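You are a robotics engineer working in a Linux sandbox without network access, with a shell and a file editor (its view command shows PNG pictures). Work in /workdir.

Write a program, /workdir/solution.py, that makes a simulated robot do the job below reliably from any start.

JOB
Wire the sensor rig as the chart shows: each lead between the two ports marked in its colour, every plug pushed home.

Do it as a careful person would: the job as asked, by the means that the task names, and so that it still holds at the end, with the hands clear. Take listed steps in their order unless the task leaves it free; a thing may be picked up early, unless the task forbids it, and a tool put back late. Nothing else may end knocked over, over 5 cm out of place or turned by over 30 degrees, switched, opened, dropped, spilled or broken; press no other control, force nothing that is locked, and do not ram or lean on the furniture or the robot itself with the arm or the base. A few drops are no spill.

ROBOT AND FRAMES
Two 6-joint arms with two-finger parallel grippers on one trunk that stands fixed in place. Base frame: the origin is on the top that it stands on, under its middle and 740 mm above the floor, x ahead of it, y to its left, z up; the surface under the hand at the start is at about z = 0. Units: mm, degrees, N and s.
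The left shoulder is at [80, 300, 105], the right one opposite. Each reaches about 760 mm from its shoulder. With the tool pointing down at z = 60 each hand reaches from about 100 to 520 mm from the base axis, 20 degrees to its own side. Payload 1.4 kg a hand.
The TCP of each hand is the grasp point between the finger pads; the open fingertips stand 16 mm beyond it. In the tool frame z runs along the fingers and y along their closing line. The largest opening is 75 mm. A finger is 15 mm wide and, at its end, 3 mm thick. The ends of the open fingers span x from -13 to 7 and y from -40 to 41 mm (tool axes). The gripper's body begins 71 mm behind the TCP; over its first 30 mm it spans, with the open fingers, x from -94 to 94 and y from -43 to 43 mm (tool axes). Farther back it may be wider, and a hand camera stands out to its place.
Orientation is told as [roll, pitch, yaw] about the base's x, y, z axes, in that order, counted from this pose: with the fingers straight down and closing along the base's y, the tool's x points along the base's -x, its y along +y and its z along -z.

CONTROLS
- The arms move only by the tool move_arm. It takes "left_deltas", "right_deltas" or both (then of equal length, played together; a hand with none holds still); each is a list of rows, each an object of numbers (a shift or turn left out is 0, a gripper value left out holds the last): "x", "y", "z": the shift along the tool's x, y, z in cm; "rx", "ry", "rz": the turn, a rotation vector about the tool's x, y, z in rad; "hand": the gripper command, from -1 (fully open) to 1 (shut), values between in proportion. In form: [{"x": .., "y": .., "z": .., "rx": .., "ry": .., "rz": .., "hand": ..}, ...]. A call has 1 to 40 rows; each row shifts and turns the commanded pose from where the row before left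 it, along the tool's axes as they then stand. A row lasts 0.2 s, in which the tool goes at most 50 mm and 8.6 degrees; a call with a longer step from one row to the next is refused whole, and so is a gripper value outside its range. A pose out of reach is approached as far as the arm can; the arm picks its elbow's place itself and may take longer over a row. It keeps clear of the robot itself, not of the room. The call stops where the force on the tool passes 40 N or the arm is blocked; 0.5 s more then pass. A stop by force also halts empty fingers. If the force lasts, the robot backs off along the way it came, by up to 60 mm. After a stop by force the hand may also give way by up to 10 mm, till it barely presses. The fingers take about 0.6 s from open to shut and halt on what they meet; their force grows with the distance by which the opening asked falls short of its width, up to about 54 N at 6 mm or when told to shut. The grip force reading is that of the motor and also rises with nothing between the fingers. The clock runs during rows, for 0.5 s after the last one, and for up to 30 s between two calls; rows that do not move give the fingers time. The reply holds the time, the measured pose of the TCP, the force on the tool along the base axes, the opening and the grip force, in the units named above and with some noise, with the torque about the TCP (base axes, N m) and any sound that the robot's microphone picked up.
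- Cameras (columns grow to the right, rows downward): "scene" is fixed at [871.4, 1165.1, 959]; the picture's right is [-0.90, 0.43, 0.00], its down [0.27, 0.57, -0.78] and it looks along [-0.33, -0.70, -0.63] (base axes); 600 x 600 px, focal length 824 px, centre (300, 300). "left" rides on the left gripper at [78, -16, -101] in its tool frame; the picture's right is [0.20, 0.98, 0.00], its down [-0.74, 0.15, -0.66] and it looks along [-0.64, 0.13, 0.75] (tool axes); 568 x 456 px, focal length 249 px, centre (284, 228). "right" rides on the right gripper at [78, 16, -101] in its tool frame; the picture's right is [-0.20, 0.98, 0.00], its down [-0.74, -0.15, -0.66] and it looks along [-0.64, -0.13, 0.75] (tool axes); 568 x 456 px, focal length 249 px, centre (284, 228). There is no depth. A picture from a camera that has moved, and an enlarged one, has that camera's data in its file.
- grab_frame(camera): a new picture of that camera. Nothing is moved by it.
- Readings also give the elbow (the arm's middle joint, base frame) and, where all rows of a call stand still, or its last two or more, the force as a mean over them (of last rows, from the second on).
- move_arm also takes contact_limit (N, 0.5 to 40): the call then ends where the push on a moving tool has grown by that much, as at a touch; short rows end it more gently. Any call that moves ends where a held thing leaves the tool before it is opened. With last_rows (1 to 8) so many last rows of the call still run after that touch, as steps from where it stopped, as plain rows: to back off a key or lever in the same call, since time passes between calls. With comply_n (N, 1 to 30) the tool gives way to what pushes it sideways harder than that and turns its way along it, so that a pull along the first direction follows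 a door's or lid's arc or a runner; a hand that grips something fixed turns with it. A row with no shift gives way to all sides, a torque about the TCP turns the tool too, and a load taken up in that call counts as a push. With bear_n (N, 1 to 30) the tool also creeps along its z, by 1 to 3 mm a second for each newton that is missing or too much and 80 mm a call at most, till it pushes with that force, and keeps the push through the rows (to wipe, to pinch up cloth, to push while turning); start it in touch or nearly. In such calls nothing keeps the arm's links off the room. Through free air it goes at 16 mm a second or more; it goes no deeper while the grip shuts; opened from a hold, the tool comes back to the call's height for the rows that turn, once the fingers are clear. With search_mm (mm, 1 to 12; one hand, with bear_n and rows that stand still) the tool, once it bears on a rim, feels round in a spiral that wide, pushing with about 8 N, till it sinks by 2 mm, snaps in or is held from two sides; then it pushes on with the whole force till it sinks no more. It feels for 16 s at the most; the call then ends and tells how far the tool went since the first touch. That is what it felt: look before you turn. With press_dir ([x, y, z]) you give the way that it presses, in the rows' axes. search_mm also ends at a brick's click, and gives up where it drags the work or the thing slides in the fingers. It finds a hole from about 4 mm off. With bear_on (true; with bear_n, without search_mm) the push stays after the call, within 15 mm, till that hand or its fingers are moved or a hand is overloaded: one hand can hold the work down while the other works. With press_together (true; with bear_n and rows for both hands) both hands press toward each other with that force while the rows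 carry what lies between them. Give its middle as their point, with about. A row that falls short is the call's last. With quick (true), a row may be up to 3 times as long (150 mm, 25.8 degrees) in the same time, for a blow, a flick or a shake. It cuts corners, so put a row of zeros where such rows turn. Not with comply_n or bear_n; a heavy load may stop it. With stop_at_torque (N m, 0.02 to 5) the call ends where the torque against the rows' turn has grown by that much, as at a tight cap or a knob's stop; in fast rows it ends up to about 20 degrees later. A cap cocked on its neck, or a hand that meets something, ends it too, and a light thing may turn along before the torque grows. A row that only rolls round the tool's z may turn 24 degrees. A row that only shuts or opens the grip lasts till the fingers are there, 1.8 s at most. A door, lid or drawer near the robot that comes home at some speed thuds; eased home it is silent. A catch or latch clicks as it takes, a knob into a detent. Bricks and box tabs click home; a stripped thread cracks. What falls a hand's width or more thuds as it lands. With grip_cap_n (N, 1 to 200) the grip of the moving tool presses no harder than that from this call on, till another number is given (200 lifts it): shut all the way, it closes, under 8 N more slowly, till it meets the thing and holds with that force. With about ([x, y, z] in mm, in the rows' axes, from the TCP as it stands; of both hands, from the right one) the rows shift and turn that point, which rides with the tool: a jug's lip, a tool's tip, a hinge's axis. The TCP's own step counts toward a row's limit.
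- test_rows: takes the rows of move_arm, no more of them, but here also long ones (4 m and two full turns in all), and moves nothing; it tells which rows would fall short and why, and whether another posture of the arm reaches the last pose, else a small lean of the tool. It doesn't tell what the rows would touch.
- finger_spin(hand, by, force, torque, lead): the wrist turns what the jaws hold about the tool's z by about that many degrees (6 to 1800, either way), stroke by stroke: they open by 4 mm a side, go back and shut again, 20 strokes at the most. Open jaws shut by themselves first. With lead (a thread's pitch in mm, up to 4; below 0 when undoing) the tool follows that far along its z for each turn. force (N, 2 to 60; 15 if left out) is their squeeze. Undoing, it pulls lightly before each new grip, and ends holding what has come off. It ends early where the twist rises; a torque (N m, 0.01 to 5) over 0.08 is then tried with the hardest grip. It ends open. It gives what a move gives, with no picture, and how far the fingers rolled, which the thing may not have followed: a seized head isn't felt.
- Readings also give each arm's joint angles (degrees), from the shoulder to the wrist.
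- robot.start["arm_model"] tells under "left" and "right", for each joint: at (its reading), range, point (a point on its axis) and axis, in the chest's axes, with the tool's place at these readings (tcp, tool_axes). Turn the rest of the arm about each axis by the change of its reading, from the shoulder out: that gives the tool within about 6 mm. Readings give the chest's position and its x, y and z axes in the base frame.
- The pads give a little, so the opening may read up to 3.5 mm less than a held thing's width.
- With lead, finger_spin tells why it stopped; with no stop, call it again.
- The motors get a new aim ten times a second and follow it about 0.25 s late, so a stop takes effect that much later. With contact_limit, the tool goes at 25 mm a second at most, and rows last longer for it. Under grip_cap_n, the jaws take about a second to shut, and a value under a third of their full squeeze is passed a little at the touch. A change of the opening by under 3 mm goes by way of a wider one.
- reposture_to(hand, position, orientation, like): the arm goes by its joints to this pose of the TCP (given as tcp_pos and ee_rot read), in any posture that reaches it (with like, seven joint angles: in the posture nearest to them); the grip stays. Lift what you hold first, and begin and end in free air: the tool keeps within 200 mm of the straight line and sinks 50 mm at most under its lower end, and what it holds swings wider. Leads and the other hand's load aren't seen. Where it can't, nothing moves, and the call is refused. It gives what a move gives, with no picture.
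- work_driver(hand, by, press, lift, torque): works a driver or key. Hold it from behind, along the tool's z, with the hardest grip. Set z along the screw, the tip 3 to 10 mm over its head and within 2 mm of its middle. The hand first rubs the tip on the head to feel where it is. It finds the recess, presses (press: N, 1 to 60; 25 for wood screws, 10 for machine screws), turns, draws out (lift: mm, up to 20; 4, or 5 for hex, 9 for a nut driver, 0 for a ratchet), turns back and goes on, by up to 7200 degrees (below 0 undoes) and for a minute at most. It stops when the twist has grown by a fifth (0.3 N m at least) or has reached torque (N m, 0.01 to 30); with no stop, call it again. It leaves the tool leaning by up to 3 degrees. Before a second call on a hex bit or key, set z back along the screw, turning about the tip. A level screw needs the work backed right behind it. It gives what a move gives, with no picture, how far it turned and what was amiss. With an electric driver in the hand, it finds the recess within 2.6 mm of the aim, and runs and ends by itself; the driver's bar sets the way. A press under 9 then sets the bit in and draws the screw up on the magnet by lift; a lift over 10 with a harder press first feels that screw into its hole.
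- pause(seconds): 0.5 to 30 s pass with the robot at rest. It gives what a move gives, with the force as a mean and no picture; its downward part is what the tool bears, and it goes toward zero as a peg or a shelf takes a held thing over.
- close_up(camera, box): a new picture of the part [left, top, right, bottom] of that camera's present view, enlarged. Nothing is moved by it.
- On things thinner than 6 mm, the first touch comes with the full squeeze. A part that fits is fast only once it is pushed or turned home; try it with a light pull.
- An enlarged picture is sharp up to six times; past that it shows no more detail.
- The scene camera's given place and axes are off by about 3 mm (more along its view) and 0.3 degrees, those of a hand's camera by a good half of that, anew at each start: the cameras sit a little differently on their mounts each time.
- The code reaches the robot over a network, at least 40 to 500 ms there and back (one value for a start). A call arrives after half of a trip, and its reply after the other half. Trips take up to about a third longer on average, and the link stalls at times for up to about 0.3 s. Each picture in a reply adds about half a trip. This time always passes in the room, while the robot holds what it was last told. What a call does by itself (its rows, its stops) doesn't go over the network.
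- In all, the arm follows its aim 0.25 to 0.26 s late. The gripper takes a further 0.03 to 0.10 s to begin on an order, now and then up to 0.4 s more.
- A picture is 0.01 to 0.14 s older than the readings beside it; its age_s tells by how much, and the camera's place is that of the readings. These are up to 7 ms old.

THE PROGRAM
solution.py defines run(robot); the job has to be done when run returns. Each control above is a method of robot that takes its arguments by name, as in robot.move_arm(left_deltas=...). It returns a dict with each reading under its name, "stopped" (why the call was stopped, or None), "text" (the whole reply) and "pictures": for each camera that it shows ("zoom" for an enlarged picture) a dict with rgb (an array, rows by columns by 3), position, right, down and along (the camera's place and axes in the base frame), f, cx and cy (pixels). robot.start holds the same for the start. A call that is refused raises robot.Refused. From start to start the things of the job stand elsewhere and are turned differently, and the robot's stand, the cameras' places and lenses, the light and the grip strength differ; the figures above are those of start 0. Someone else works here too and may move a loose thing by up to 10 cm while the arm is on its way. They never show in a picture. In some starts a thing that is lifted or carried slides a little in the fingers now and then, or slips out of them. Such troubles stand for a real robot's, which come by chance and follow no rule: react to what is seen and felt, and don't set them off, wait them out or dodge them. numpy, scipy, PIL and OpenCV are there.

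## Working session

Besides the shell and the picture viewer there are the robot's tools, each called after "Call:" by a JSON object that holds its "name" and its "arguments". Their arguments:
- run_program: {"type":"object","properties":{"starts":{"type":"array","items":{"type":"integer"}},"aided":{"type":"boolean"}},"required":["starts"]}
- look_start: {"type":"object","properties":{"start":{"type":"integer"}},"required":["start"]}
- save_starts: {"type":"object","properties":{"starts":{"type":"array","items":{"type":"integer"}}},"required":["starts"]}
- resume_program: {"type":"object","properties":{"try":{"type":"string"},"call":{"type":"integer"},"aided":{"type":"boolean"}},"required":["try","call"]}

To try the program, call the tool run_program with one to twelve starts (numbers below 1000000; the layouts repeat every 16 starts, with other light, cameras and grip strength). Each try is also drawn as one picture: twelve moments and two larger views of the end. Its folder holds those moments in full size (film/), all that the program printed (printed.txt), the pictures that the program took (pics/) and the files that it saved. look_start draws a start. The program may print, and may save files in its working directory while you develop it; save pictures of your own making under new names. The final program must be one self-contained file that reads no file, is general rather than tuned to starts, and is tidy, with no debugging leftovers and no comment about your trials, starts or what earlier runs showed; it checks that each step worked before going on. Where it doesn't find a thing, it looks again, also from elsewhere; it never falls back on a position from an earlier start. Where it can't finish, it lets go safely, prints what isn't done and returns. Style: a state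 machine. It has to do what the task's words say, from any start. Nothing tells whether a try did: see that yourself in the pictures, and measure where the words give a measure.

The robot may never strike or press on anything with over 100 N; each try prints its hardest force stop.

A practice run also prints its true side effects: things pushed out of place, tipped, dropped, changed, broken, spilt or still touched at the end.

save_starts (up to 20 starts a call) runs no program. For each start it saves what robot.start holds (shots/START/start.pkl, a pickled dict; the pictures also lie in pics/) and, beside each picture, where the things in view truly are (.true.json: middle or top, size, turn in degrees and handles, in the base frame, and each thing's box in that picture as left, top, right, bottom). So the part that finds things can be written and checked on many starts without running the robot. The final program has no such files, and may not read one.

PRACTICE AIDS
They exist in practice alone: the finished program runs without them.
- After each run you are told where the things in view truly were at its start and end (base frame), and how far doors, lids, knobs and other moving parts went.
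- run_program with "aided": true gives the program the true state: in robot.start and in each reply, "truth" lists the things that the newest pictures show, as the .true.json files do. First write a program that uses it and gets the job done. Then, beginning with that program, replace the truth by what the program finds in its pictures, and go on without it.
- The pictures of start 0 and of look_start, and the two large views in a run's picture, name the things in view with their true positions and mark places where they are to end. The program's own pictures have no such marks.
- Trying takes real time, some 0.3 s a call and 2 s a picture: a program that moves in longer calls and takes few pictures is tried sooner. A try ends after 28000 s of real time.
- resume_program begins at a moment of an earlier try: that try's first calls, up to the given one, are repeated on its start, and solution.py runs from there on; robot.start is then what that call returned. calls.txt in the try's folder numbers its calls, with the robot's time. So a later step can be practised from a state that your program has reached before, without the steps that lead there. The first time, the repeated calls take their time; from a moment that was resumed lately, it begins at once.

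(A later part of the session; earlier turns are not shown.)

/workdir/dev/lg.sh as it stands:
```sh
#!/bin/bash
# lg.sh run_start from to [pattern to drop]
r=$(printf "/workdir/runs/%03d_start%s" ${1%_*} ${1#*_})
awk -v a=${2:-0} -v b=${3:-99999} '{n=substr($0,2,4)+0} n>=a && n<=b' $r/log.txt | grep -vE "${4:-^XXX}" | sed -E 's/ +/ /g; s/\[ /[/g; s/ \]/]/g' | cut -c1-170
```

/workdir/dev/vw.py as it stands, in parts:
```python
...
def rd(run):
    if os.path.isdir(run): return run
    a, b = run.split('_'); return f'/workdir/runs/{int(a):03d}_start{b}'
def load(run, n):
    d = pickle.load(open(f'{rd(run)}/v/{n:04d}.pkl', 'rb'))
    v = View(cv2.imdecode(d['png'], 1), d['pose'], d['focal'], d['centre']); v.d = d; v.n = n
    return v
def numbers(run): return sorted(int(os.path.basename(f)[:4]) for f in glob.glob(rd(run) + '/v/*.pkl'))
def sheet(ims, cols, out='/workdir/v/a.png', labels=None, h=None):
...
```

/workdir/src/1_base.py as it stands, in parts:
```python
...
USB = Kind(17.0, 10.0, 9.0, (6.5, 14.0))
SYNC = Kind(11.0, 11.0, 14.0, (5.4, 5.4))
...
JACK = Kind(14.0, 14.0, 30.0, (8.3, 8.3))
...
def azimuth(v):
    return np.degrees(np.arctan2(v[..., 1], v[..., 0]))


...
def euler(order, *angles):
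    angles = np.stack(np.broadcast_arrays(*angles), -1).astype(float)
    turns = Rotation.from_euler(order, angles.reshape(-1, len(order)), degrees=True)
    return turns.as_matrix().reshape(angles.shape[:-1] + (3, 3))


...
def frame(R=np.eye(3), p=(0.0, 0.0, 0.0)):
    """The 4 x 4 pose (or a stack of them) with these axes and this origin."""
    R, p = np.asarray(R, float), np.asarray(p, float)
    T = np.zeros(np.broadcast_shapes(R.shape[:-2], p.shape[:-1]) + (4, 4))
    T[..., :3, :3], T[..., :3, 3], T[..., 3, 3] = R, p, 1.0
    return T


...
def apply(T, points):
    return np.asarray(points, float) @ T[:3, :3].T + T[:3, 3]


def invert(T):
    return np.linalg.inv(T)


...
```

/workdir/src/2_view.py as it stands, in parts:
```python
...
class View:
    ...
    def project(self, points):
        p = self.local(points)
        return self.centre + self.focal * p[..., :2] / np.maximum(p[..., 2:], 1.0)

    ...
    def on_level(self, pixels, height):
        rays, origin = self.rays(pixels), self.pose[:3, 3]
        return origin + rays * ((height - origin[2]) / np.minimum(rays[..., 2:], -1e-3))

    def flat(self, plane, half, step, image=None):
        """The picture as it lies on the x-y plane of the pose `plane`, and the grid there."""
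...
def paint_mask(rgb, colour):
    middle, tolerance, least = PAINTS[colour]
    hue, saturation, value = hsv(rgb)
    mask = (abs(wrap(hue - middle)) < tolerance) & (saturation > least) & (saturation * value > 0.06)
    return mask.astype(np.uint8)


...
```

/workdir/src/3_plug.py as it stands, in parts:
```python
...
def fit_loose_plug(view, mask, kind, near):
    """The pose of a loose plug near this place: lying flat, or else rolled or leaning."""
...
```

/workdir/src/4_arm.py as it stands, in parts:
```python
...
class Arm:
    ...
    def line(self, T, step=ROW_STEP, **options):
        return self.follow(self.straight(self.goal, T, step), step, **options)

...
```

View /workdir/runs/019_start1/film.png

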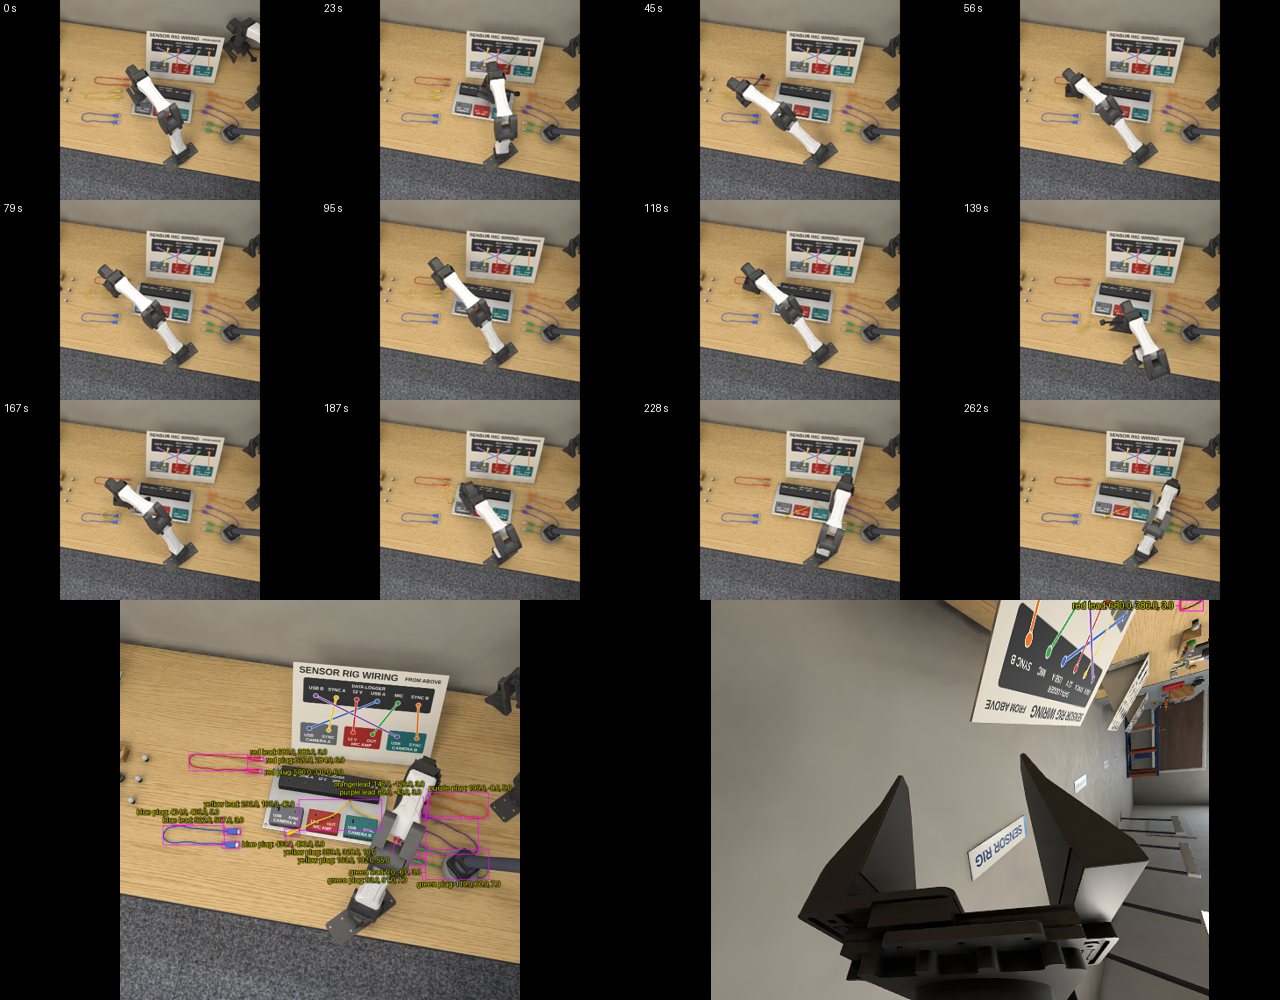

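```bash
cd /workdir/dev; cat > t_m.py <<'E'
from vw import *
run=sys.argv[1]; a,b=int(sys.argv[2]),int(sys.argv[3])
np.set_printoptions(precision=1,suppress=True,linewidth=200)
for n,path,sag,lean,q,r,rest in pickle.load(open(rd(run)+'/moves.pkl','rb')):
    if a<=n<=b: print(n,len(path),rest,'goal',path[-1],'sag',sag,'q-cmd',q-path[-1]-sag-(lean[-1] if lean.ndim==2 else lean))
E
python3 t_m.py 19_1 18 100; sed -n 26,34p ../runs/019_start1/calls.txt | cut -c1-400
```

```text
18 11 1 goal [  9.4  24.   71.4  81.7  81.6 -41.3] sag [0. 0. 0. 0. 0. 0.] q-cmd [-0.2  0.3  0.  -0.2  0.   0.1]
20 15 1 goal [-36.5  31.   60.9  82.1  89.    3. ] sag [0. 0. 0. 0. 0. 0.] q-cmd [ 0.2 -0.5  0.7 -0.4 -0.2 -0. ]
26 13 1 goal [-18.3  61.9  28.6  87.5  82.4  83.7] sag [0. 0. 0. 0. 0. 0.] q-cmd [-0.3  1.5 -1.9  1.6 -0.1 -0.4]
27 1 0 goal [-18.3  61.9  28.6  87.5  82.4  83.7] sag [ 0.2 -1.   1.4 -1.1  0.   0.3] q-cmd [-0.2  0.7 -3.3  0.5  0.  -0.4]
28 1 0 goal [-18.3  61.9  28.6  87.5  82.4  83.7] sag [ 0.2 -0.8  2.7 -0.7 -0.   0.3] q-cmd [-0.1  0.8 -0.9  0.4 -0.1 -0.2]
30 9 1 goal [-10.1  68.1  13.7  87.5 102.1  49.5] sag [ 0.2 -0.8  2.7 -0.7 -0.   0.3] q-cmd [-0.1  1.   0.1  1.  -0.2  0. ]
31 1 0 goal [-10.1  68.1  13.7  87.5 102.1  49.5] sag [ 0.1 -0.9  0.8 -0.9  0.2  0.1] q-cmd [-0.1 -0.2  2.3 -0.9 -0.2  0.3]
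32 1 0 goal [-10.1  68.1  13.7  87.5 102.1  49.5] sag [ 0.1 -0.1 -1.4  0.3  0.2 -0.2] q-cmd [-0.1 -3.7  5.9 -5.1 -0.2  0.2]
34 4 1 goal [ -9.7  57.6  43.2  70.1 104.2  51.4] sag [ 0.1 -0.1 -1.4  0.3  0.2 -0.2] q-cmd [ 0.1 -3.1  0.9 -2.2 -0.6  0. ]
36 3 1 goal [ -9.7  66.5  13.7  87.5 104.2  51.5] sag [ 0.1 -0.1 -1.4  0.3  0.2 -0.2] q-cmd [ 0.2  0.7  1.5 -0.1 -0.3  0.1]
39 1 0 goal [ -9.7  61.   28.1  81.9 104.2  51.4] sag [ 0.1 -0.1 -1.4  0.3  0.2 -0.2] q-cmd [ 0.1 -1.7  2.7 -2.2 -0.3  0.2]
40 10 1 goal [-11.2  40.8  47.7  75.7  88.8   2.9] sag [ 0.1 -0.1 -1.4  0.3  0.2 -0.2] q-cmd [0.2 0.3 0.8 0.2 0.2 0.4]
44 21 1 goal [  -5.2   69.8   13.7   87.5   96.4 -115.1] sag [ 0.1 -0.1 -1.4  0.3  0.2 -0.2] q-cmd [ 0.1 -1.5  5.2 -2.1 -0.2  0.2]
45 1 0 goal [  -5.2   69.8   13.7   87.5   96.4 -115.1] sag [-0.   1.  -3.   1.5  0.2 -0.2] q-cmd [ 0.  -3.8  7.5 -5.8 -0.2  0.1]
46 1 0 goal [  -5.2   69.8   13.7   87.5   96.4 -115.1] sag [-0.   3.  -3.   3.   0.2 -0.1] q-cmd [ 0.2 -4.  10.3 -8.  -0.  -0. ]
48 20 1 goal [-11.4  47.9  35.1  81.3  88.8   2.9] sag [-0.   3.  -3.   3.   0.2 -0.1] q-cmd [ 0.1 -0.   0.7 -0.3 -0.1 -0.3]
52 8 1 goal [-8.  68.7 13.7 81.4 99.  32.6] sag [-0.   3.  -3.   3.   0.2 -0.1] q-cmd [-0.2 -4.8 12.2 -5.7 -0.1 -0.2]
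53 1 0 goal [-8.  68.7 13.7 81.4 99.  32.6] sag [ 0.1  3.  -3.   3.   0.2  0.1] q-cmd [-0.1 -3.9 11.4 -5.7 -0.1 -0.3]
54 1 0 goal [-8.  68.7 13.7 81.4 99.  32.6] sag [ 0.1  3.  -3.   3.   0.1  0.2] q-cmd [-0.1 -3.2  9.6 -5.  -0.  -0.4]
56 9 1 goal [-9.  42.5 46.  70.6 88.7  2.8] sag [ 0.1  3.  -3.   3.   0.1  0.2] q-cmd [ 0.2 -1.2  2.1 -1.4  0.1  0.2]
64 3 1 goal [-5.  40.4 46.8 72.1 88.8  3. ] sag [ 0.1  3.  -3.   3.   0.1  0.2] q-cmd [-0.1  0.3  0.7 -0.7 -0.1  0. ]
68 20 1 goal [  -4.3   67.    19.5   87.5   99.2 -114.2] sag [ 0.1  3.  -3.   3.   0.1  0.2] q-cmd [ 0.4  0.4  2.4 -4.  -0.1  0.3]
69 1 0 goal [  -4.3   67.    19.5   87.5   99.2 -114.2] sag [-0.3  0.7 -2.6  3.   0.1 -0.1] q-cmd [ 0.  -1.8  1.3 -4.4 -0.2  0.1]
70 1 0 goal [  -4.3   67.    19.5   87.5   99.2 -114.2] sag [-0.1  1.4 -1.7  3.   0.2 -0.1] q-cmd [-0.1  0.9 -0.  -2.3 -0.2 -0. ]
72 20 1 goal [-11.3  47.9  34.6  81.7  88.8   2.9] sag [-0.1  1.4 -1.7  3.   0.2 -0.1] q-cmd [ 0.2  0.6 -0.9  0.5  0.  -0.3]
76 8 1 goal [-8.1 68.8 13.7 81.6 98.8 32.6] sag [-0.1  1.4 -1.7  3.   0.2 -0.1] q-cmd [ 0.1 -1.6  6.1 -2.2 -0.3  0. ]
77 1 0 goal [-8.1 68.8 13.7 81.6 98.8 32.6] sag [-0.1  1.6 -3.   2.5  0.3 -0.1] q-cmd [ 0.1 -5.2  8.6 -4.8 -0.1 -0. ]
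78 1 0 goal [-8.1 68.8 13.7 81.6 98.8 32.6] sag [-0.1  3.  -3.   3.   0.1 -0. ] q-cmd [ 0.1 -4.2  7.9 -4.5 -0.2  0. ]
80 23 1 goal [  -0.3   70.8   13.7   87.5  103.9 -109.3] sag [-0.1  3.  -3.   3.   0.1 -0. ] q-cmd [ 0.4 -2.6  6.7 -5.5 -0.   0.3]
81 1 0 goal [  -0.3   70.8   13.7   87.5  103.9 -109.3] sag [-0.3  2.7 -3.   3.   0.1 -0.2] q-cmd [ 0.4 -2.9  5.5 -5.7 -0.1  0.2]
82 1 0 goal [  -0.3   70.8   13.7   87.5  103.9 -109.3] sag [-0.4  2.9 -3.   3.   0.1 -0.2] q-cmd [ 0.4 -4.6  8.7 -7.7 -0.1  0.3]
84 4 1 goal [   1.2   66.3   32.4   77.7  110.  -109.1] sag [-0.4  2.9 -3.   3.   0.1 -0.2] q-cmd [ 0.4 -2.1 -1.1 -0.   1.1  0. ]
86 3 1 goal [   1.2   69.8   13.7   87.5  110.1 -109. ] sag [-0.4  2.9 -3.   3.   0.1 -0.2] q-cmd [ 0.1 -3.3  4.3 -5.9 -0.3  0. ]
88 14 0 goal [  12.1  -22.1  149.4   46.   111.1 -113.9] sag [-0.4  2.9 -3.   3.   0.1 -0.2] q-cmd [-0.4 -0.6  0.9 -0.1 -0.5 -0.4]
89 2 0 goal [  12.1  -20.   152.    41.3  111.1 -114. ] sag [-0.4  2.9 -3.   3.   0.1 -0.2] q-cmd [-0.1 -0.2 -0.1  0.1 -0.5 -0.2]
91 2 0 goal [  12.1  -26.   140.9   58.4  111.1 -113.9] sag [-0.4  2.9 -3.   3.   0.1 -0.2] q-cmd [-0.2 -0.2  0.4 -0.3 -0.5 -0.2]
92 21 1 goal [-13.4   3.3 100.4  80.5  88.8   2.8] sag [-0.4  2.9 -3.   3.   0.1 -0.2] q-cmd [ 0.2  0.   0.2 -0.4  0.3 -0.3]
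95 8 1 goal [-19.6  16.5 106.2  75.5  83.5  23.2] sag [-0.4  2.9 -3.   3.   0.1 -0.2] q-cmd [-0.1 -0.1 -0.4  0.3 -0.  -0.3]
96 1 0 goal [-19.6  16.5 106.2  75.5  83.5  23.2] sag [-0.   1.  -0.6  0.7  0.   0.2] q-cmd [-0.3  0.4 -0.3  0.3 -0.  -0.7]
97 1 0 goal [-19.6  16.5 106.2  75.5  83.5  23.2] sag [ 0.2 -0.   0.  -0.   0.   0.5] q-cmd [-0.4  0.6 -0.4  0.2 -0.  -0.4]
99 4 1 goal [-19.   18.9 112.1  66.4  83.8  23.5] sag [ 0.2 -0.   0.  -0.   0.   0.5] q-cmd [-0.3  0.  -0.1 -0.  -0.2 -0.5]
26 45.1 s move_arm
27 45.9 s move_arm
28 47.0 s move_arm
29 47.2 s close_up
30 51.0 s move_arm
31 51.8 s move_arm
32 52.7 s move_arm
33 52.8 s close_up
34 55.3 s move_arm
```

```bash
cd /workdir; dev/lg.sh 19_1 113 170 "grasp|spots" | cut -c1-130 | head -60; python3 dev/vw.py 4 400 19_1:87-130
```

```text
[113 176.7] move [-160.6 -66.6 57.5] az 0 el -3 roll 0 err [-3.3 0.6 -0.7] 1.2deg LEAN o 10.60 tip [-141.5 -67.3 32.5]
[114 178.0] move [-160.6 -66.6 57.5] az 0 el -3 roll 0 err [1. 0.4 -1.] 0.2deg LEAN o 10.60 tip [-136.6 -67.5 32.7]
[115 179.5] move [-174.6 -66.6 57.5] az 0 el -3 roll 0 err [0.9 0.5 -1.7] 0.4deg o 10.60 tip [-150.7 -67.5 32.]
[116 180.8] grip 0.00 60.00 -> 9.60
[117 182.1] move [-190. -63.8 101.9] az 0 el -4 roll -1 err [0.1 1.2 -0.7] 0.1deg o 9.60 tip [-167.4 -63.7 77.]
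[118 182.1] held v118 q 0.43 phi 31.5 c [-4.8 1.7 15.] tip [10.3 0. 39.7] o 9.60 (0.4s)
[118 182.1] STATE insert yellow 7
[119 185.9] move [-73.8 -55.4 84.1] az -45 el -31 roll 3 err [0.2 -1.5 -0.7] 0.3deg o 9.60 tip [-83.8 -50.4 44.2]
[120 187.0] move [-73.8 -55.4 84.1] az -45 el -31 roll 3 err [-0.2 -2.1 -2.6] 0.5deg o 9.60 tip [-83.9 -51.2 42.2]
[121 187.8] move [-73.8 -55.4 84.1] az -45 el -31 roll 3 err [0.7 0.4 -1.3] 0.3deg o 9.60 tip [-83.4 -48.8 43.6]
[122 187.8] held v122 q 0.14 phi 36.6 c [-5. 1.6 14.9] tip [12.2 -0. 38.2] o 9.60 (0.1s)
[122 187.8] held v122 q 0.14 phi 36.6 c [-5. 1.6 14.9] tip [12.2 -0. 38.2] o 9.60 (0.3s)
[122 187.8] STATE lost yellow 7
[122 187.8] STATE lay_down yellow 7
[122 187.8] laydown [-78.7 -217.7 24.1] az -80 el 25 roll 0 (0.2s)
[123 191.6] move [-78.6 -217.7 39.] az -80 el 25 roll -0 err [-0.7 2.6 1.5] 0.7deg o 9.60 tip [-75.2 -240.8 8.8]
[124 192.8] move [-78.6 -217.7 24.] az -80 el 25 roll -0 err [-0.2 2.6 1.9] 0.8deg o 9.60 tip [-74.7 -240.8 -5.8]
[125 193.9] grip 25.00 None -> 24.70
[126 195.0] move [-78.6 -217.7 83.9] az -80 el 25 roll -0 err [-0.2 2.2 -0.7] 0.7deg o 24.70 tip [-74.6 -241.5 51.8]
[126 195.0] STATE search yellow 7
[127 198.1] move [-88.2 -218.9 126.1] az -20 el -0 roll -0 err [0.1 0.3 -0.9] 1.1deg o 24.70 
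[129 198.1] loose v129 q 0.95 [-68.5 -221.7 2.9] az -68 el -3 roll 0 (0.1s)
[129 198.1] STATE pick yellow 7
[130 202.1] move [-68.6 -221.3 53.6] az -68 el 12 roll -0 err [-0.3 2.7 3.3] 0.6deg o 27.00 
[131 202.9] move [-68.6 -221.3 53.6] az -68 el 12 roll -0 err [0.5 1. -1.3] 0.5deg o 27.00 
[132 202.9] loose v132 q 0.91 [-68. -223.8 3.6] az -70 el -8 roll 0 (0.2s)
[133 205.2] move [-67.7 -224.5 16.3] az -70 el 7 roll -0 err [0.6 0.4 -0.9] 0.2deg o 27.00 
[134 206.2] grip 0.00 60.00 -> 9.50
[135 207.7] move [-67.7 -224.5 69.3] az -70 el 7 roll -0 err [0.9 -0.1 -2.4] 0.3deg o 9.50 tip [-57.6 -251.3 51.4]
[136 207.7] held v136 q 0.30 phi 74.2 c [-3.9 0.2 11.8] tip [24. 0.6 19.7] o 9.50 (0.1s)
[136 207.7] held v136 q 0.30 phi 74.2 c [-3.9 0.2 11.8] tip [24. 0.6 19.7] o 9.50 (0.4s)
[136 207.7] STATE turn yellow 7
[136 207.7] turning ((155, -80, 180), '[168.3 -80.2 49.9] az 180 el -29 roll 0') (0.1s)
[137 212.8] move [176.4 -80.1 49.8] az -180 el -29 roll 0 err [-0.4 -1. -0.8] 0.7deg o 9.50 tip [164.3 -80.5 20.3]
[138 214.2] grip 0.00 1.00 -> 10.70
[139 217.8] move [157.8 -80.2 61.2] az -180 el -3 roll 0 err [7.8 0.2 -4.2] 2.4deg LEAN o 10.70 tip [143.6 -79.3 35.1]
[140 219.4] STOPPED stopped in row 3 (left hand): the held thing left the tool; the commanded pose is now the measured one
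[140 219.4] move [157.8 -80.2 61.2] az -180 el -3 roll 0 err [-8. 1.9 -0.9] 2.8deg LEAN o 0.00 tip [125.9 -77.5 40.5]
[141 220.5] move [171.8 -80.2 61.2] az -180 el -3 roll 0 err [-1.6 -2.7 -2.3] 0.7deg o 0.00 tip [147.1 -82.2 38.1]
[142 221.3] grip 0.00 60.00 -> 0.00
[143 222.7] move [182.8 -80.2 106.2] az -180 el -3 roll 0 err [-2.1 -1.8 -3.7] 0.7deg o 0.00 tip [157.5 -81.4 81.7]
[143 222.7] STATE lost yellow 7
[144 223.7] grip 30.00 60.00 -> 30.00
[144 223.7] STATE search yellow 7
[145 227.5] move [180.3 -80. 136.6] az -96 el -0 roll -0 err [0.1 -1.5 -2.] 0.5deg o 30.00 
[147 227.5] loose v147 q 0.91 [187. -94. 1.5] az -122 el -3 roll -0 (0.1s)
[147 227.5] STATE pick yellow 7
[148 230.8] move [187.7 -92.9 53.] az -122 el 17 roll -0 err [-1.1 -1. -0.6] 0.6deg o 27.30 
[149 230.8] loose v149 q 0.94 [187.3 -95.1 2.1] az -122 el -3 roll -0 (0.1s)
[150 233.0] move [191.2 -88.9 16.4] az -122 el 22 roll -0 err [-0.8 -0.9 2.6] 0.2deg o 27.30 
[151 234.0] grip 0.00 60.00 -> 9.40
[152 235.5] move [191.2 -88.9 69.4] az -122 el 22 roll -0 err [-1.6 -2. -4.5] 0.7deg o 9.40 tip [171.1 -120.9 47.]
[153 235.5] held v153 q 0.33 phi 67.6 c [-1.6 0.4 15.7] tip [25.2 -0.3 26.7] o 9.40 (0.1s)
[153 235.5] held v153 q 0.33 phi 67.6 c [-1.6 0.4 15.7] tip [25.2 -0.3 26.7] o 9.40 (0.8s)
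[153 235.5] STATE turn yellow 7
[153 235.5] turning ((155, -66, 180), '[170. -66.6 54.3] az 180 el -23 roll 0') (0.1s)
[154 240.1] move [178. -66.5 54.3] az -180 el -23 roll 0 err [-1.5 -1.2 -0.1] 0.8deg o 9.40 tip [163.3 -68.4 19.9]
[155 241.5] grip 0.00 1.00 -> 10.50
[156 244.6] STOPPED stopped in row 11 (left hand): the held thing left the tool; the commanded pose is now the measured one
[156 244.6] move [157.3 -66.5 66.1] az -180 el -3 roll 0 err [-3.4 -0.4 -1.7] 0.9deg LEAN o 0.10 tip [129.7 -67.3 36.8]
```

View /workdir/v/a.png

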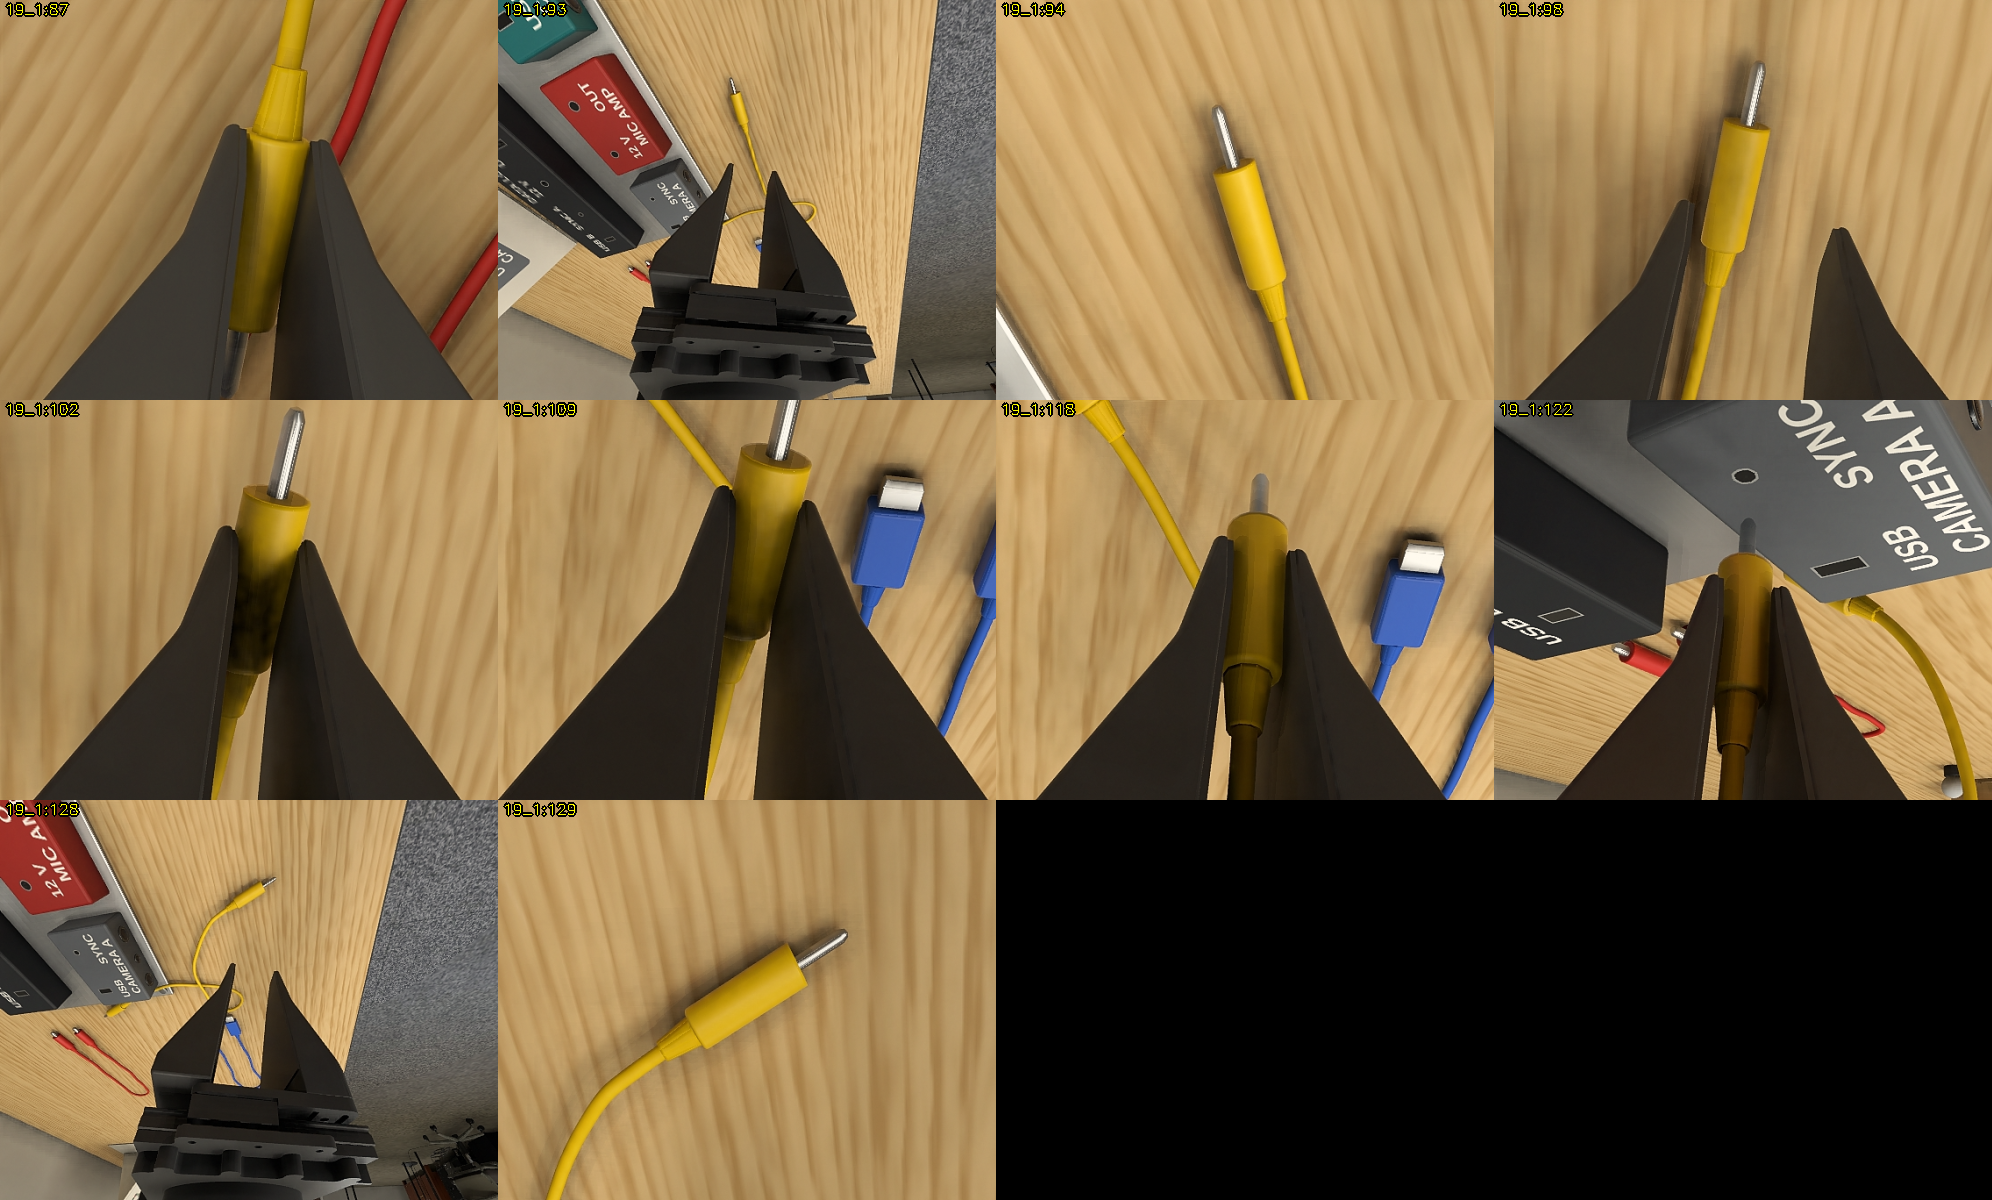

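```bash
cd /workdir; dev/lg.sh 19_3 22 186 "grasp|spots|move.*o 75|loose" | grep -vE "move.* o (2|3)[0-9]\." | cut -c1-135 | head -100
```

```text
[27 47.1] grip 0.00 60.00 -> 12.70
[28 48.5] move [255.2 -152.5 65.2] az -178 el -0 roll -0 err [-1.7 -1.8 -2.2] 0.4deg o 12.70 tip [211.1 -155. 47.4]
[29 48.5] held v29 q 0.44 phi 86.6 c [-2.1 0.5 10.5] tip [42.9 1.1 13.2] o 12.70 (0.1s)
[29 48.5] STATE turn green 9
[29 48.5] turning ((155, -80, 180), '[182.7 -80.5 50.7] az 180 el -38 roll 0') (0.1s)
[30 51.5] move [190.6 -80.5 50.8] az 180 el -38 roll -0 err [-0.3 -1.9 -1.] 0.6deg o 12.70 tip [164.4 -81.5 13.2]
[31 52.2] move [190.6 -80.5 50.8] az 180 el -38 roll -0 err [0. -1.2 -1.2] 0.1deg o 12.70 tip [165. -80.5 12.8]
[32 54.5] grip 0.00 1.00 -> 13.20
[33 58.5] move [161.4 -80.5 70.3] az 180 el -3 roll -0 err [0.9 -0.6 -2.4] 0.6deg LEAN o 13.20 tip [120.3 -80. 52.1]
[34 59.7] move [175.4 -80.5 70.3] az 180 el -3 roll -0 err [0.7 -1.5 -2.4] 0.8deg o 13.20 tip [134.1 -81.1 52.2]
[35 60.5] grip 0.00 60.00 -> 12.70
[36 61.6] move [186.4 -80.5 115.3] az 180 el -3 roll -0 err [1.2 -0.6 -3.4] 0.6deg o 12.70 tip [145.6 -80.1 96.3]
[37 61.6] held v37 q 0.59 phi 3.2 c [7.1 0.2 1.7] tip [9.6 0.5 46.7] o 12.70 (0.2s)
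[37 61.6] STATE insert green 9
[38 66.6] move [20.6 -42.9 92.2] az -60 el -3 roll -0 err [0.8 0.7 -1.2] 0.6deg o 12.70 tip [24.9 -47.9 43.9]
[39 67.4] move [20.6 -42.9 92.2] az -60 el -3 roll -0 err [1.1 -0.7 -2.2] 0.4deg o 12.70 tip [25.4 -49.9 42.9]
[40 68.2] move [20.6 -42.9 92.2] az -60 el -3 roll -0 err [0.6 0.3 -0.2] 0.3deg o 12.70 tip [24.8 -48.8 45.]
[41 68.2] held v41 q 0.60 phi 4.2 c [6.7 0.4 2.5] tip [9.9 0.4 47.3] o 12.70 (0.1s)
[41 68.2] port [([0.5, -1.0], 0.85)]
[42 69.3] move [21.5 -44.3 90.] az -60 el -4 roll -0 err [-0.6 0.4 -1.] 0.8deg o 12.70 tip [24.3 -50.2 41.2]
[43 70.2] move [21.5 -44.3 90.] az -60 el -4 roll -0 err [0. -0.6 -0.2] 0.3deg o 12.70 tip [24.4 -50.8 41.9]
[44 71.0] move [21.5 -44.3 87.5] az -60 el -4 roll -0 err [-0.3 0.2 0.9] 0.3deg o 12.70 tip [24. -49.9 40.5]
[45 71.9] move [21.5 -44.3 87.5] az -60 el -4 roll -0 err [-0.6 -1.8 -0.4] 0.2deg o 12.70 tip [23.8 -52. 39.3]
[46 72.6] move [21.5 -44.3 87.5] az -60 el -4 roll -0 err [-0.3 -0.3 0.4] 0.2deg o 12.70 tip [24. -50.3 40.]
[47 74.0] move [21.5 -44.3 79.] az -60 el -4 roll -0 err [-0.6 0.7 3.4] 0.6deg o 12.70 tip [23.6 -49. 34.4]
[48 75.4] move [21.5 -44.3 78.4] az -60 el -4 roll -0 err [0.8 -0.4 -5.7] 0.6deg LEAN o 12.70 tip [25.3 -51. 24.9]
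[49 77.0] move [21.5 -44.3 68.9] az -60 el -4 roll -0 err [0.7 -0.2 -5.7] 0.5deg LEAN o 12.70 tip [25.1 -50.8 15.3]
[50 78.6] heard snap
[50 78.6] move [21.5 -44.3 59.3] az -60 el -4 roll -0 err [0.3 -0.5 -6.7] 0.7deg LEAN o 12.70 tip [24.7 -51.2 4.8]
[51 79.6] move [21.5 -44.3 54.] az -60 el -4 roll -0 err [0.2 -0.6 -0.7] 0.6deg o 12.70 tip [24.7 -51.2 5.5]
[51 79.6] STATE release green 9
[52 80.5] grip 26.70 None -> 26.50
[53 81.7] STATE choose green 9
[54 81.7] STATE search green 4
[56 81.7] STATE pick green 4
[65 96.3] grip 0.00 60.00 -> 13.10
[66 97.7] move [195.3 -30.3 66.4] az -19 el -9 roll 0 err [-1.8 -0.2 -3.5] 0.7deg o 13.10 tip [233.5 -46.3 46.6]
[67 97.7] held v67 q 0.26 phi 88.2 c [1.2 0.3 8.4] tip [46.1 1.1 9.8] o 13.10 (0.1s)
[67 97.7] held v67 q 0.27 phi 86.9 c [1.1 0.3 8.3] tip [46.1 1.3 10.8] o 13.10 (0.9s)
[68 99.9] grip 30.00 None -> 29.90
[69 100.7] STATE search green 4
[72 104.6] STATE pick green 4
[76 112.7] grip 0.00 60.00 -> 13.10
[77 114.1] move [188.3 -23. 71.6] az -31 el 1 roll 11 err [-2.9 -1.3 -5.6] 0.8deg o 13.10 tip [221.4 -38.1 52.]
[78 114.1] held v78 q 0.21 phi 65.7 c [-1.4 -0.1 6.5] tip [39.6 1.9 24.9] o 13.10 (0.1s)
[78 114.1] held v78 q 0.21 phi 132.0 c [-3.1 -1. 16.5] tip [30.3 -1.3 -13.6] o 13.10 (0.5s)
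[79 116.2] grip 23.00 None -> 23.00
[80 117.0] STATE search green 4
[83 120.3] STATE pick green 4
[87 128.5] STATE search green 4
[90 135.1] STATE pick green 4
[93 143.8] STATE search green 4
[96 151.0] STATE pick green 4
[103 170.0] STATE search green 4
[117 185.3] STATE pick green 4
[121 194.3] STATE search green 4
[141 215.5] STATE pick green 4
[145 225.0] STATE search green 4
[165 250.7] STATE pick green 4
[166 260.6] STOPPED stopped in row 21 (left hand): the force on the tool passed its limit at 40 N (the readings are from after the stop
[166 260.6] STATE search green 4
[186 282.2] STATE pick green 4
```

```bash
cd /workdir; dev/lg.sh 19_3 54 78 "spots" | cut -c1-125; dev/lg.sh 19_3 164 167; python3 dev/vw.py 5 300 19_3:29,37,41,54,55,56,59,67,71,78,82,86,118,163,165
```

```text
[54 81.7] STATE search green 4
[56 81.7] loose v56 q 0.57 [194.8 -46.6 6.7] az -69 el 26 roll 2 (0.6s)
[56 81.7] grasp ('[197. -49.3 18.1] az -83 el 27 roll 4', 23.0, 38, True) (0.1s)
[56 81.7] STATE pick green 4
[56 81.7] grasp ('[197. -49.3 18.1] az -83 el 27 roll 4', 23.0, 38, True) (0.1s)
[57 86.2] move [200. -43.5 51.9] az -83 el 26 roll 3 err [-1.4 1.4 3.6] 0.9deg o 22.70 
[58 87.0] move [200. -43.5 51.9] az -83 el 26 roll 3 err [-0.7 -1.1 0.7] 0.3deg o 22.70 
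[59 87.0] loose v59 q 0.66 [191.4 -32.2 7.4] az -19 el -11 roll 0 (0.9s)
[59 87.0] grasp ('[199.7 -35. 15.4] az -19 el -6 roll 0', 30.0, 9, True) (0.2s)
[60 91.5] move [199.6 -35.1 53.5] az -19 el -6 roll 0 err [2.5 -0. -0.3] 0.4deg o 29.60 
[61 92.3] move [199.6 -35.1 53.5] az -19 el -6 roll 0 err [2. -0.2 -1.1] 0.4deg o 29.60 
[62 93.1] move [199.6 -35.1 53.5] az -19 el -6 roll 0 err [-0.6 -0.4 -1.4] 0.3deg o 29.60 
[63 93.1] loose v63 q 0.89 [192.2 -29.2 5.3] az -19 el -9 roll 0 (0.3s)
[63 93.1] grasp ('[195.3 -30.3 13.3] az -19 el -9 roll 0', 30.0, 21, True) (0.2s)
[64 95.4] move [195.3 -30.3 13.4] az -19 el -9 roll 0 err [-1.2 1.9 1.1] 0.5deg o 29.50 
[65 96.3] grip 0.00 60.00 -> 13.10
[66 97.7] move [195.3 -30.3 66.4] az -19 el -9 roll 0 err [-1.8 -0.2 -3.5] 0.7deg o 13.10 tip [233.5 -46.3 46.6]
[67 97.7] held v67 q 0.26 phi 88.2 c [1.2 0.3 8.4] tip [46.1 1.1 9.8] o 13.10 (0.1s)
[67 97.7] held v67 q 0.27 phi 86.9 c [1.1 0.3 8.3] tip [46.1 1.3 10.8] o 13.10 (0.9s)
[68 99.9] grip 30.00 None -> 29.90
[69 100.7] move [195.3 -30.3 51.4] az -19 el -9 roll 0 err [-1.4 0.8 0.7] 0.7deg o 29.90 tip [234.4 -43.4 35.4]
[69 100.7] STATE search green 4
[70 104.6] move [194.5 -44.6 143.5] az -99 el 0 roll -0 err [-2.8 -0.1 -1.3] 0.9deg o 29.90 tip [185.1 -89.3 133.2]
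[72 104.6] loose v72 q 0.89 [179.4 -27.7 8.3] az -23 el -8 roll 1 (0.2s)
[72 104.6] grasp ('[187.5 -29.6 17.] az -33 el -1 roll 11', 23.0, 35, True) (0.2s)
[72 104.6] STATE pick green 4
[72 104.6] grasp ('[187.5 -29.6 17.] az -33 el -1 roll 11', 23.0, 35, True) (0.1s)
[73 108.9] move [191.6 -23.3 54.3] az -33 el -1 roll 11 err [-0.8 0.7 0.] 0.4deg o 22.80 tip [227.2 -48.8 44.4]
[74 108.9] loose v74 q 0.73 [176.7 -27.8 10.2] az -20 el -6 roll 0 (0.7s)
[74 108.9] grasp ('[184.7 -29.2 19.2] az -31 el 1 roll 11', 23.0, 43, True) (0.3s)
[75 111.8] move [184.6 -29.2 19.3] az -31 el 1 roll 11 err [-1.8 -0.2 0.3] 0.6deg o 22.80 tip [220.6 -53.9 10.8]
[76 112.7] grip 0.00 60.00 -> 13.10
[77 114.1] move [188.3 -23. 71.6] az -31 el 1 roll 11 err [-2.9 -1.3 -5.6] 0.8deg o 13.10 tip [221.4 -38.1 52.]
[78 114.1] held v78 q 0.21 phi 65.7 c [-1.4 -0.1 6.5] tip [39.6 1.9 24.9] o 13.10 (0.1s)
[78 114.1] held v78 q 0.21 phi 132.0 c [-3.1 -1. 16.5] tip [30.3 -1.3 -13.6] o 13.10 (0.5s)
[164 250.7] spots v164 [[152, -22], [-19, 85], [-24, 46], [-23, 56], [-2, 47], [40, 27], [19, 38]]
[165 250.7] loose v165 q 0.65 [147.2 -21.2 11.2] az -15 el -14 roll 1 (0.8s)
[165 250.7] grasp ('[149.8 -15.3 19.4] az 3 el -7 roll 27', 23.0, 96, False) (2.0s)
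[165 250.7] STATE pick green 4
[165 250.7] grasp ('[149.8 -15.3 19.4] az 3 el -7 roll 27', 23.0, 96, False) (2.1s)
[166 260.6] STOPPED stopped in row 21 (left hand): the force on the tool passed its limit at 40 N (the readings are from after the stop); the commanded pose is now the me
[166 260.6] move [145.2 28.9 41.5] az 4 el -7 roll 20 err [-2.2 38.6 17.] 7.6deg o 22.70 tip [179.5 66.3 40.2]
[166 260.6] STATE search green 4
[167 264.9] move [145.1 -13.2 128.9] az -88 el 0 roll -0 err [-1.5 -22.9 -19.4] 9.4deg o 22.70 tip [143.7 -76.4 102.9]
```

View /workdir/v/a.png

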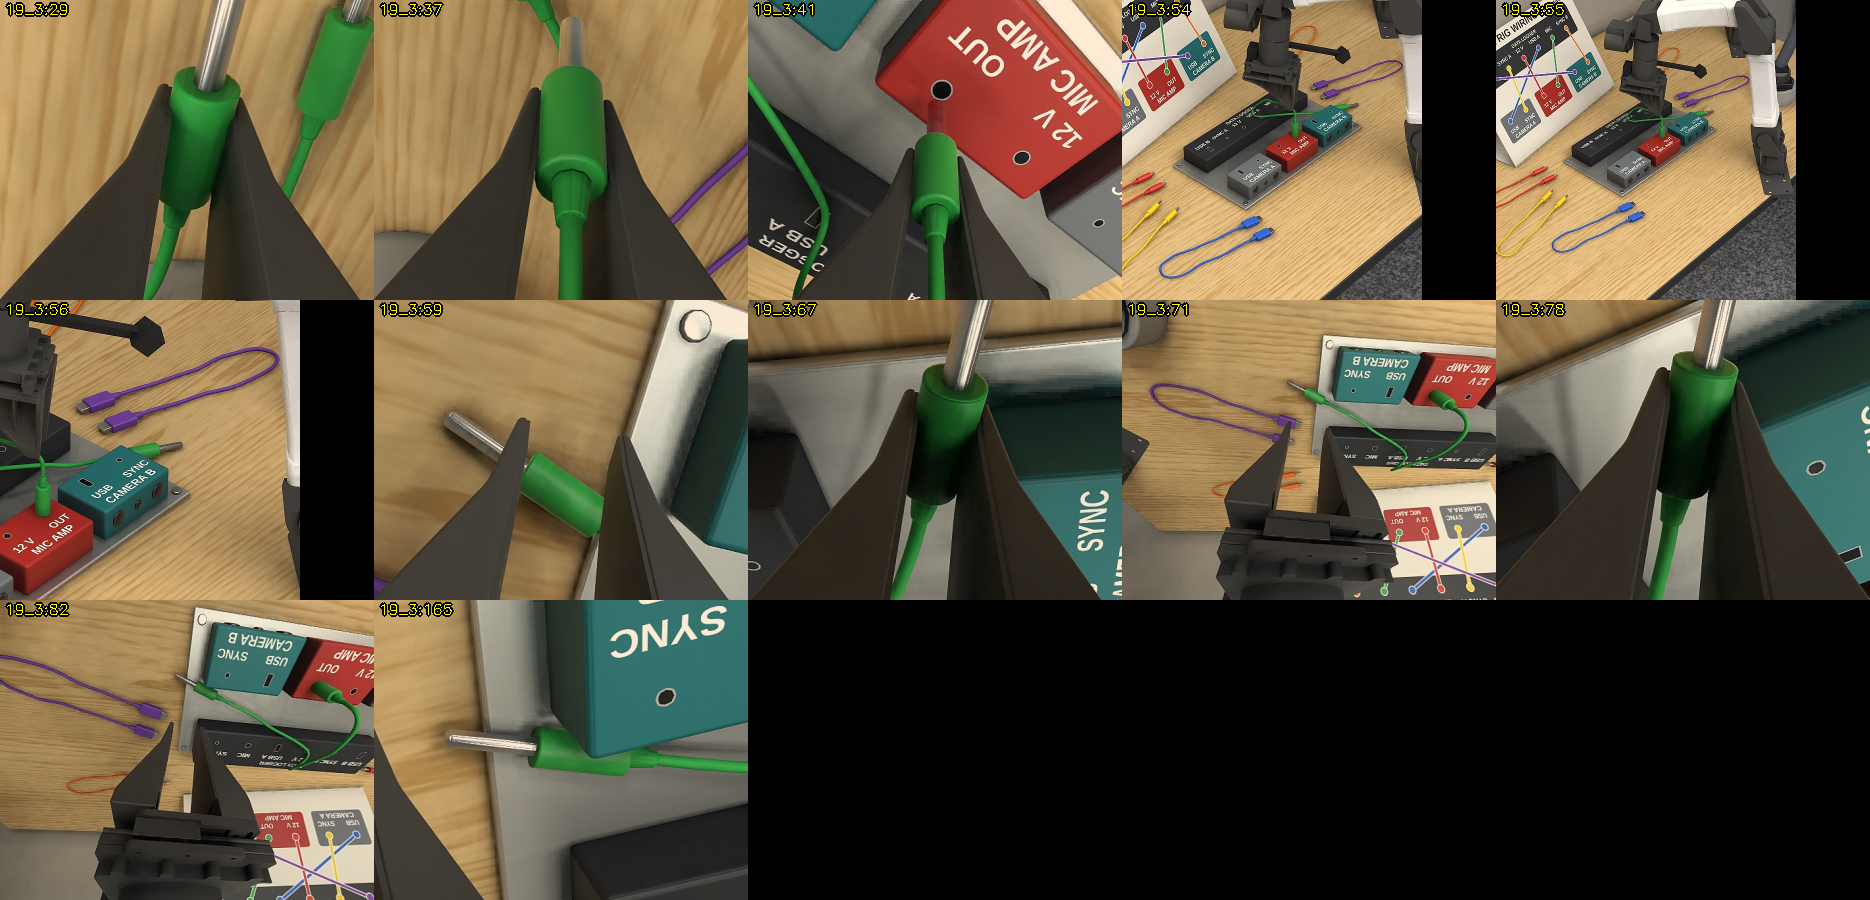

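```bash
cd /workdir/dev; cat > t_d.py <<'E'
from vw import *
# metric top views of lying plugs, with a mm grid, to read off the true dimensions
ims=[];labs=[]
for run,n,col,kind,near,h in [('19_0',47,'blue',USB,(-229,-163,5),10),('19_0',26,'blue',USB,(-229,-163,5),10),('19_0',103,'blue',USB,(-200,-142,8),8.5),('19_1',94,'yellow',SYNC,(-38,-176,5.5),5.5),('19_1',129,'yellow',SYNC,(-68,-221,5.5),5.5),('19_1',147,'yellow',SYNC,(187,-94,5.5),5.5),('19_3',72,'green',JACK,(180,-28,8),9),('19_3',25,'green',JACK,(250,-152,7),7)]:
    if n not in numbers(run): print(run,n,numbers(run)[:16]); continue
    v=load(run,n); m=paint_mask(v.rgb,col).astype(np.float32)
    f=fit_loose_plug(v,m,kind,np.array(near,float)); c=v.on_level(v.project(f.pose[:3,3]),near[2]); c[2]=h
    im,_=v.flat(frame(euler('Z',azimuth(f.pose[:3,0])),c),(50,13),1/9); im=im.copy()
    for x in range(-50,51,5):
        cv2.line(im,((x+50)*9,0),((x+50)*9,25 if x%10 else 40),(0,0,0),1); cv2.line(im,((x+50)*9,234),((x+50)*9,209 if x%10 else 194),(0,0,0),1)
    for x in (-25,-15,15,15+kind.tip): cv2.line(im,(int((x+50)*9),0),(int((x+50)*9),234),(255,255,255),1)
    for y in (-kind.width/2,kind.width/2): cv2.line(im,(0,int((y+13)*9)),(900,int((y+13)*9)),(255,255,255),1)
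    ims.append(im); labs.append(f'{run}:{n} cam {apply(invert(frame(euler("Z",azimuth(f.pose[:3,0])),c)),v.pose[:3,3]).round()}')
sheet(ims,2,labels=labs)
E
python3 t_d.py
```

```text
(no output)
```

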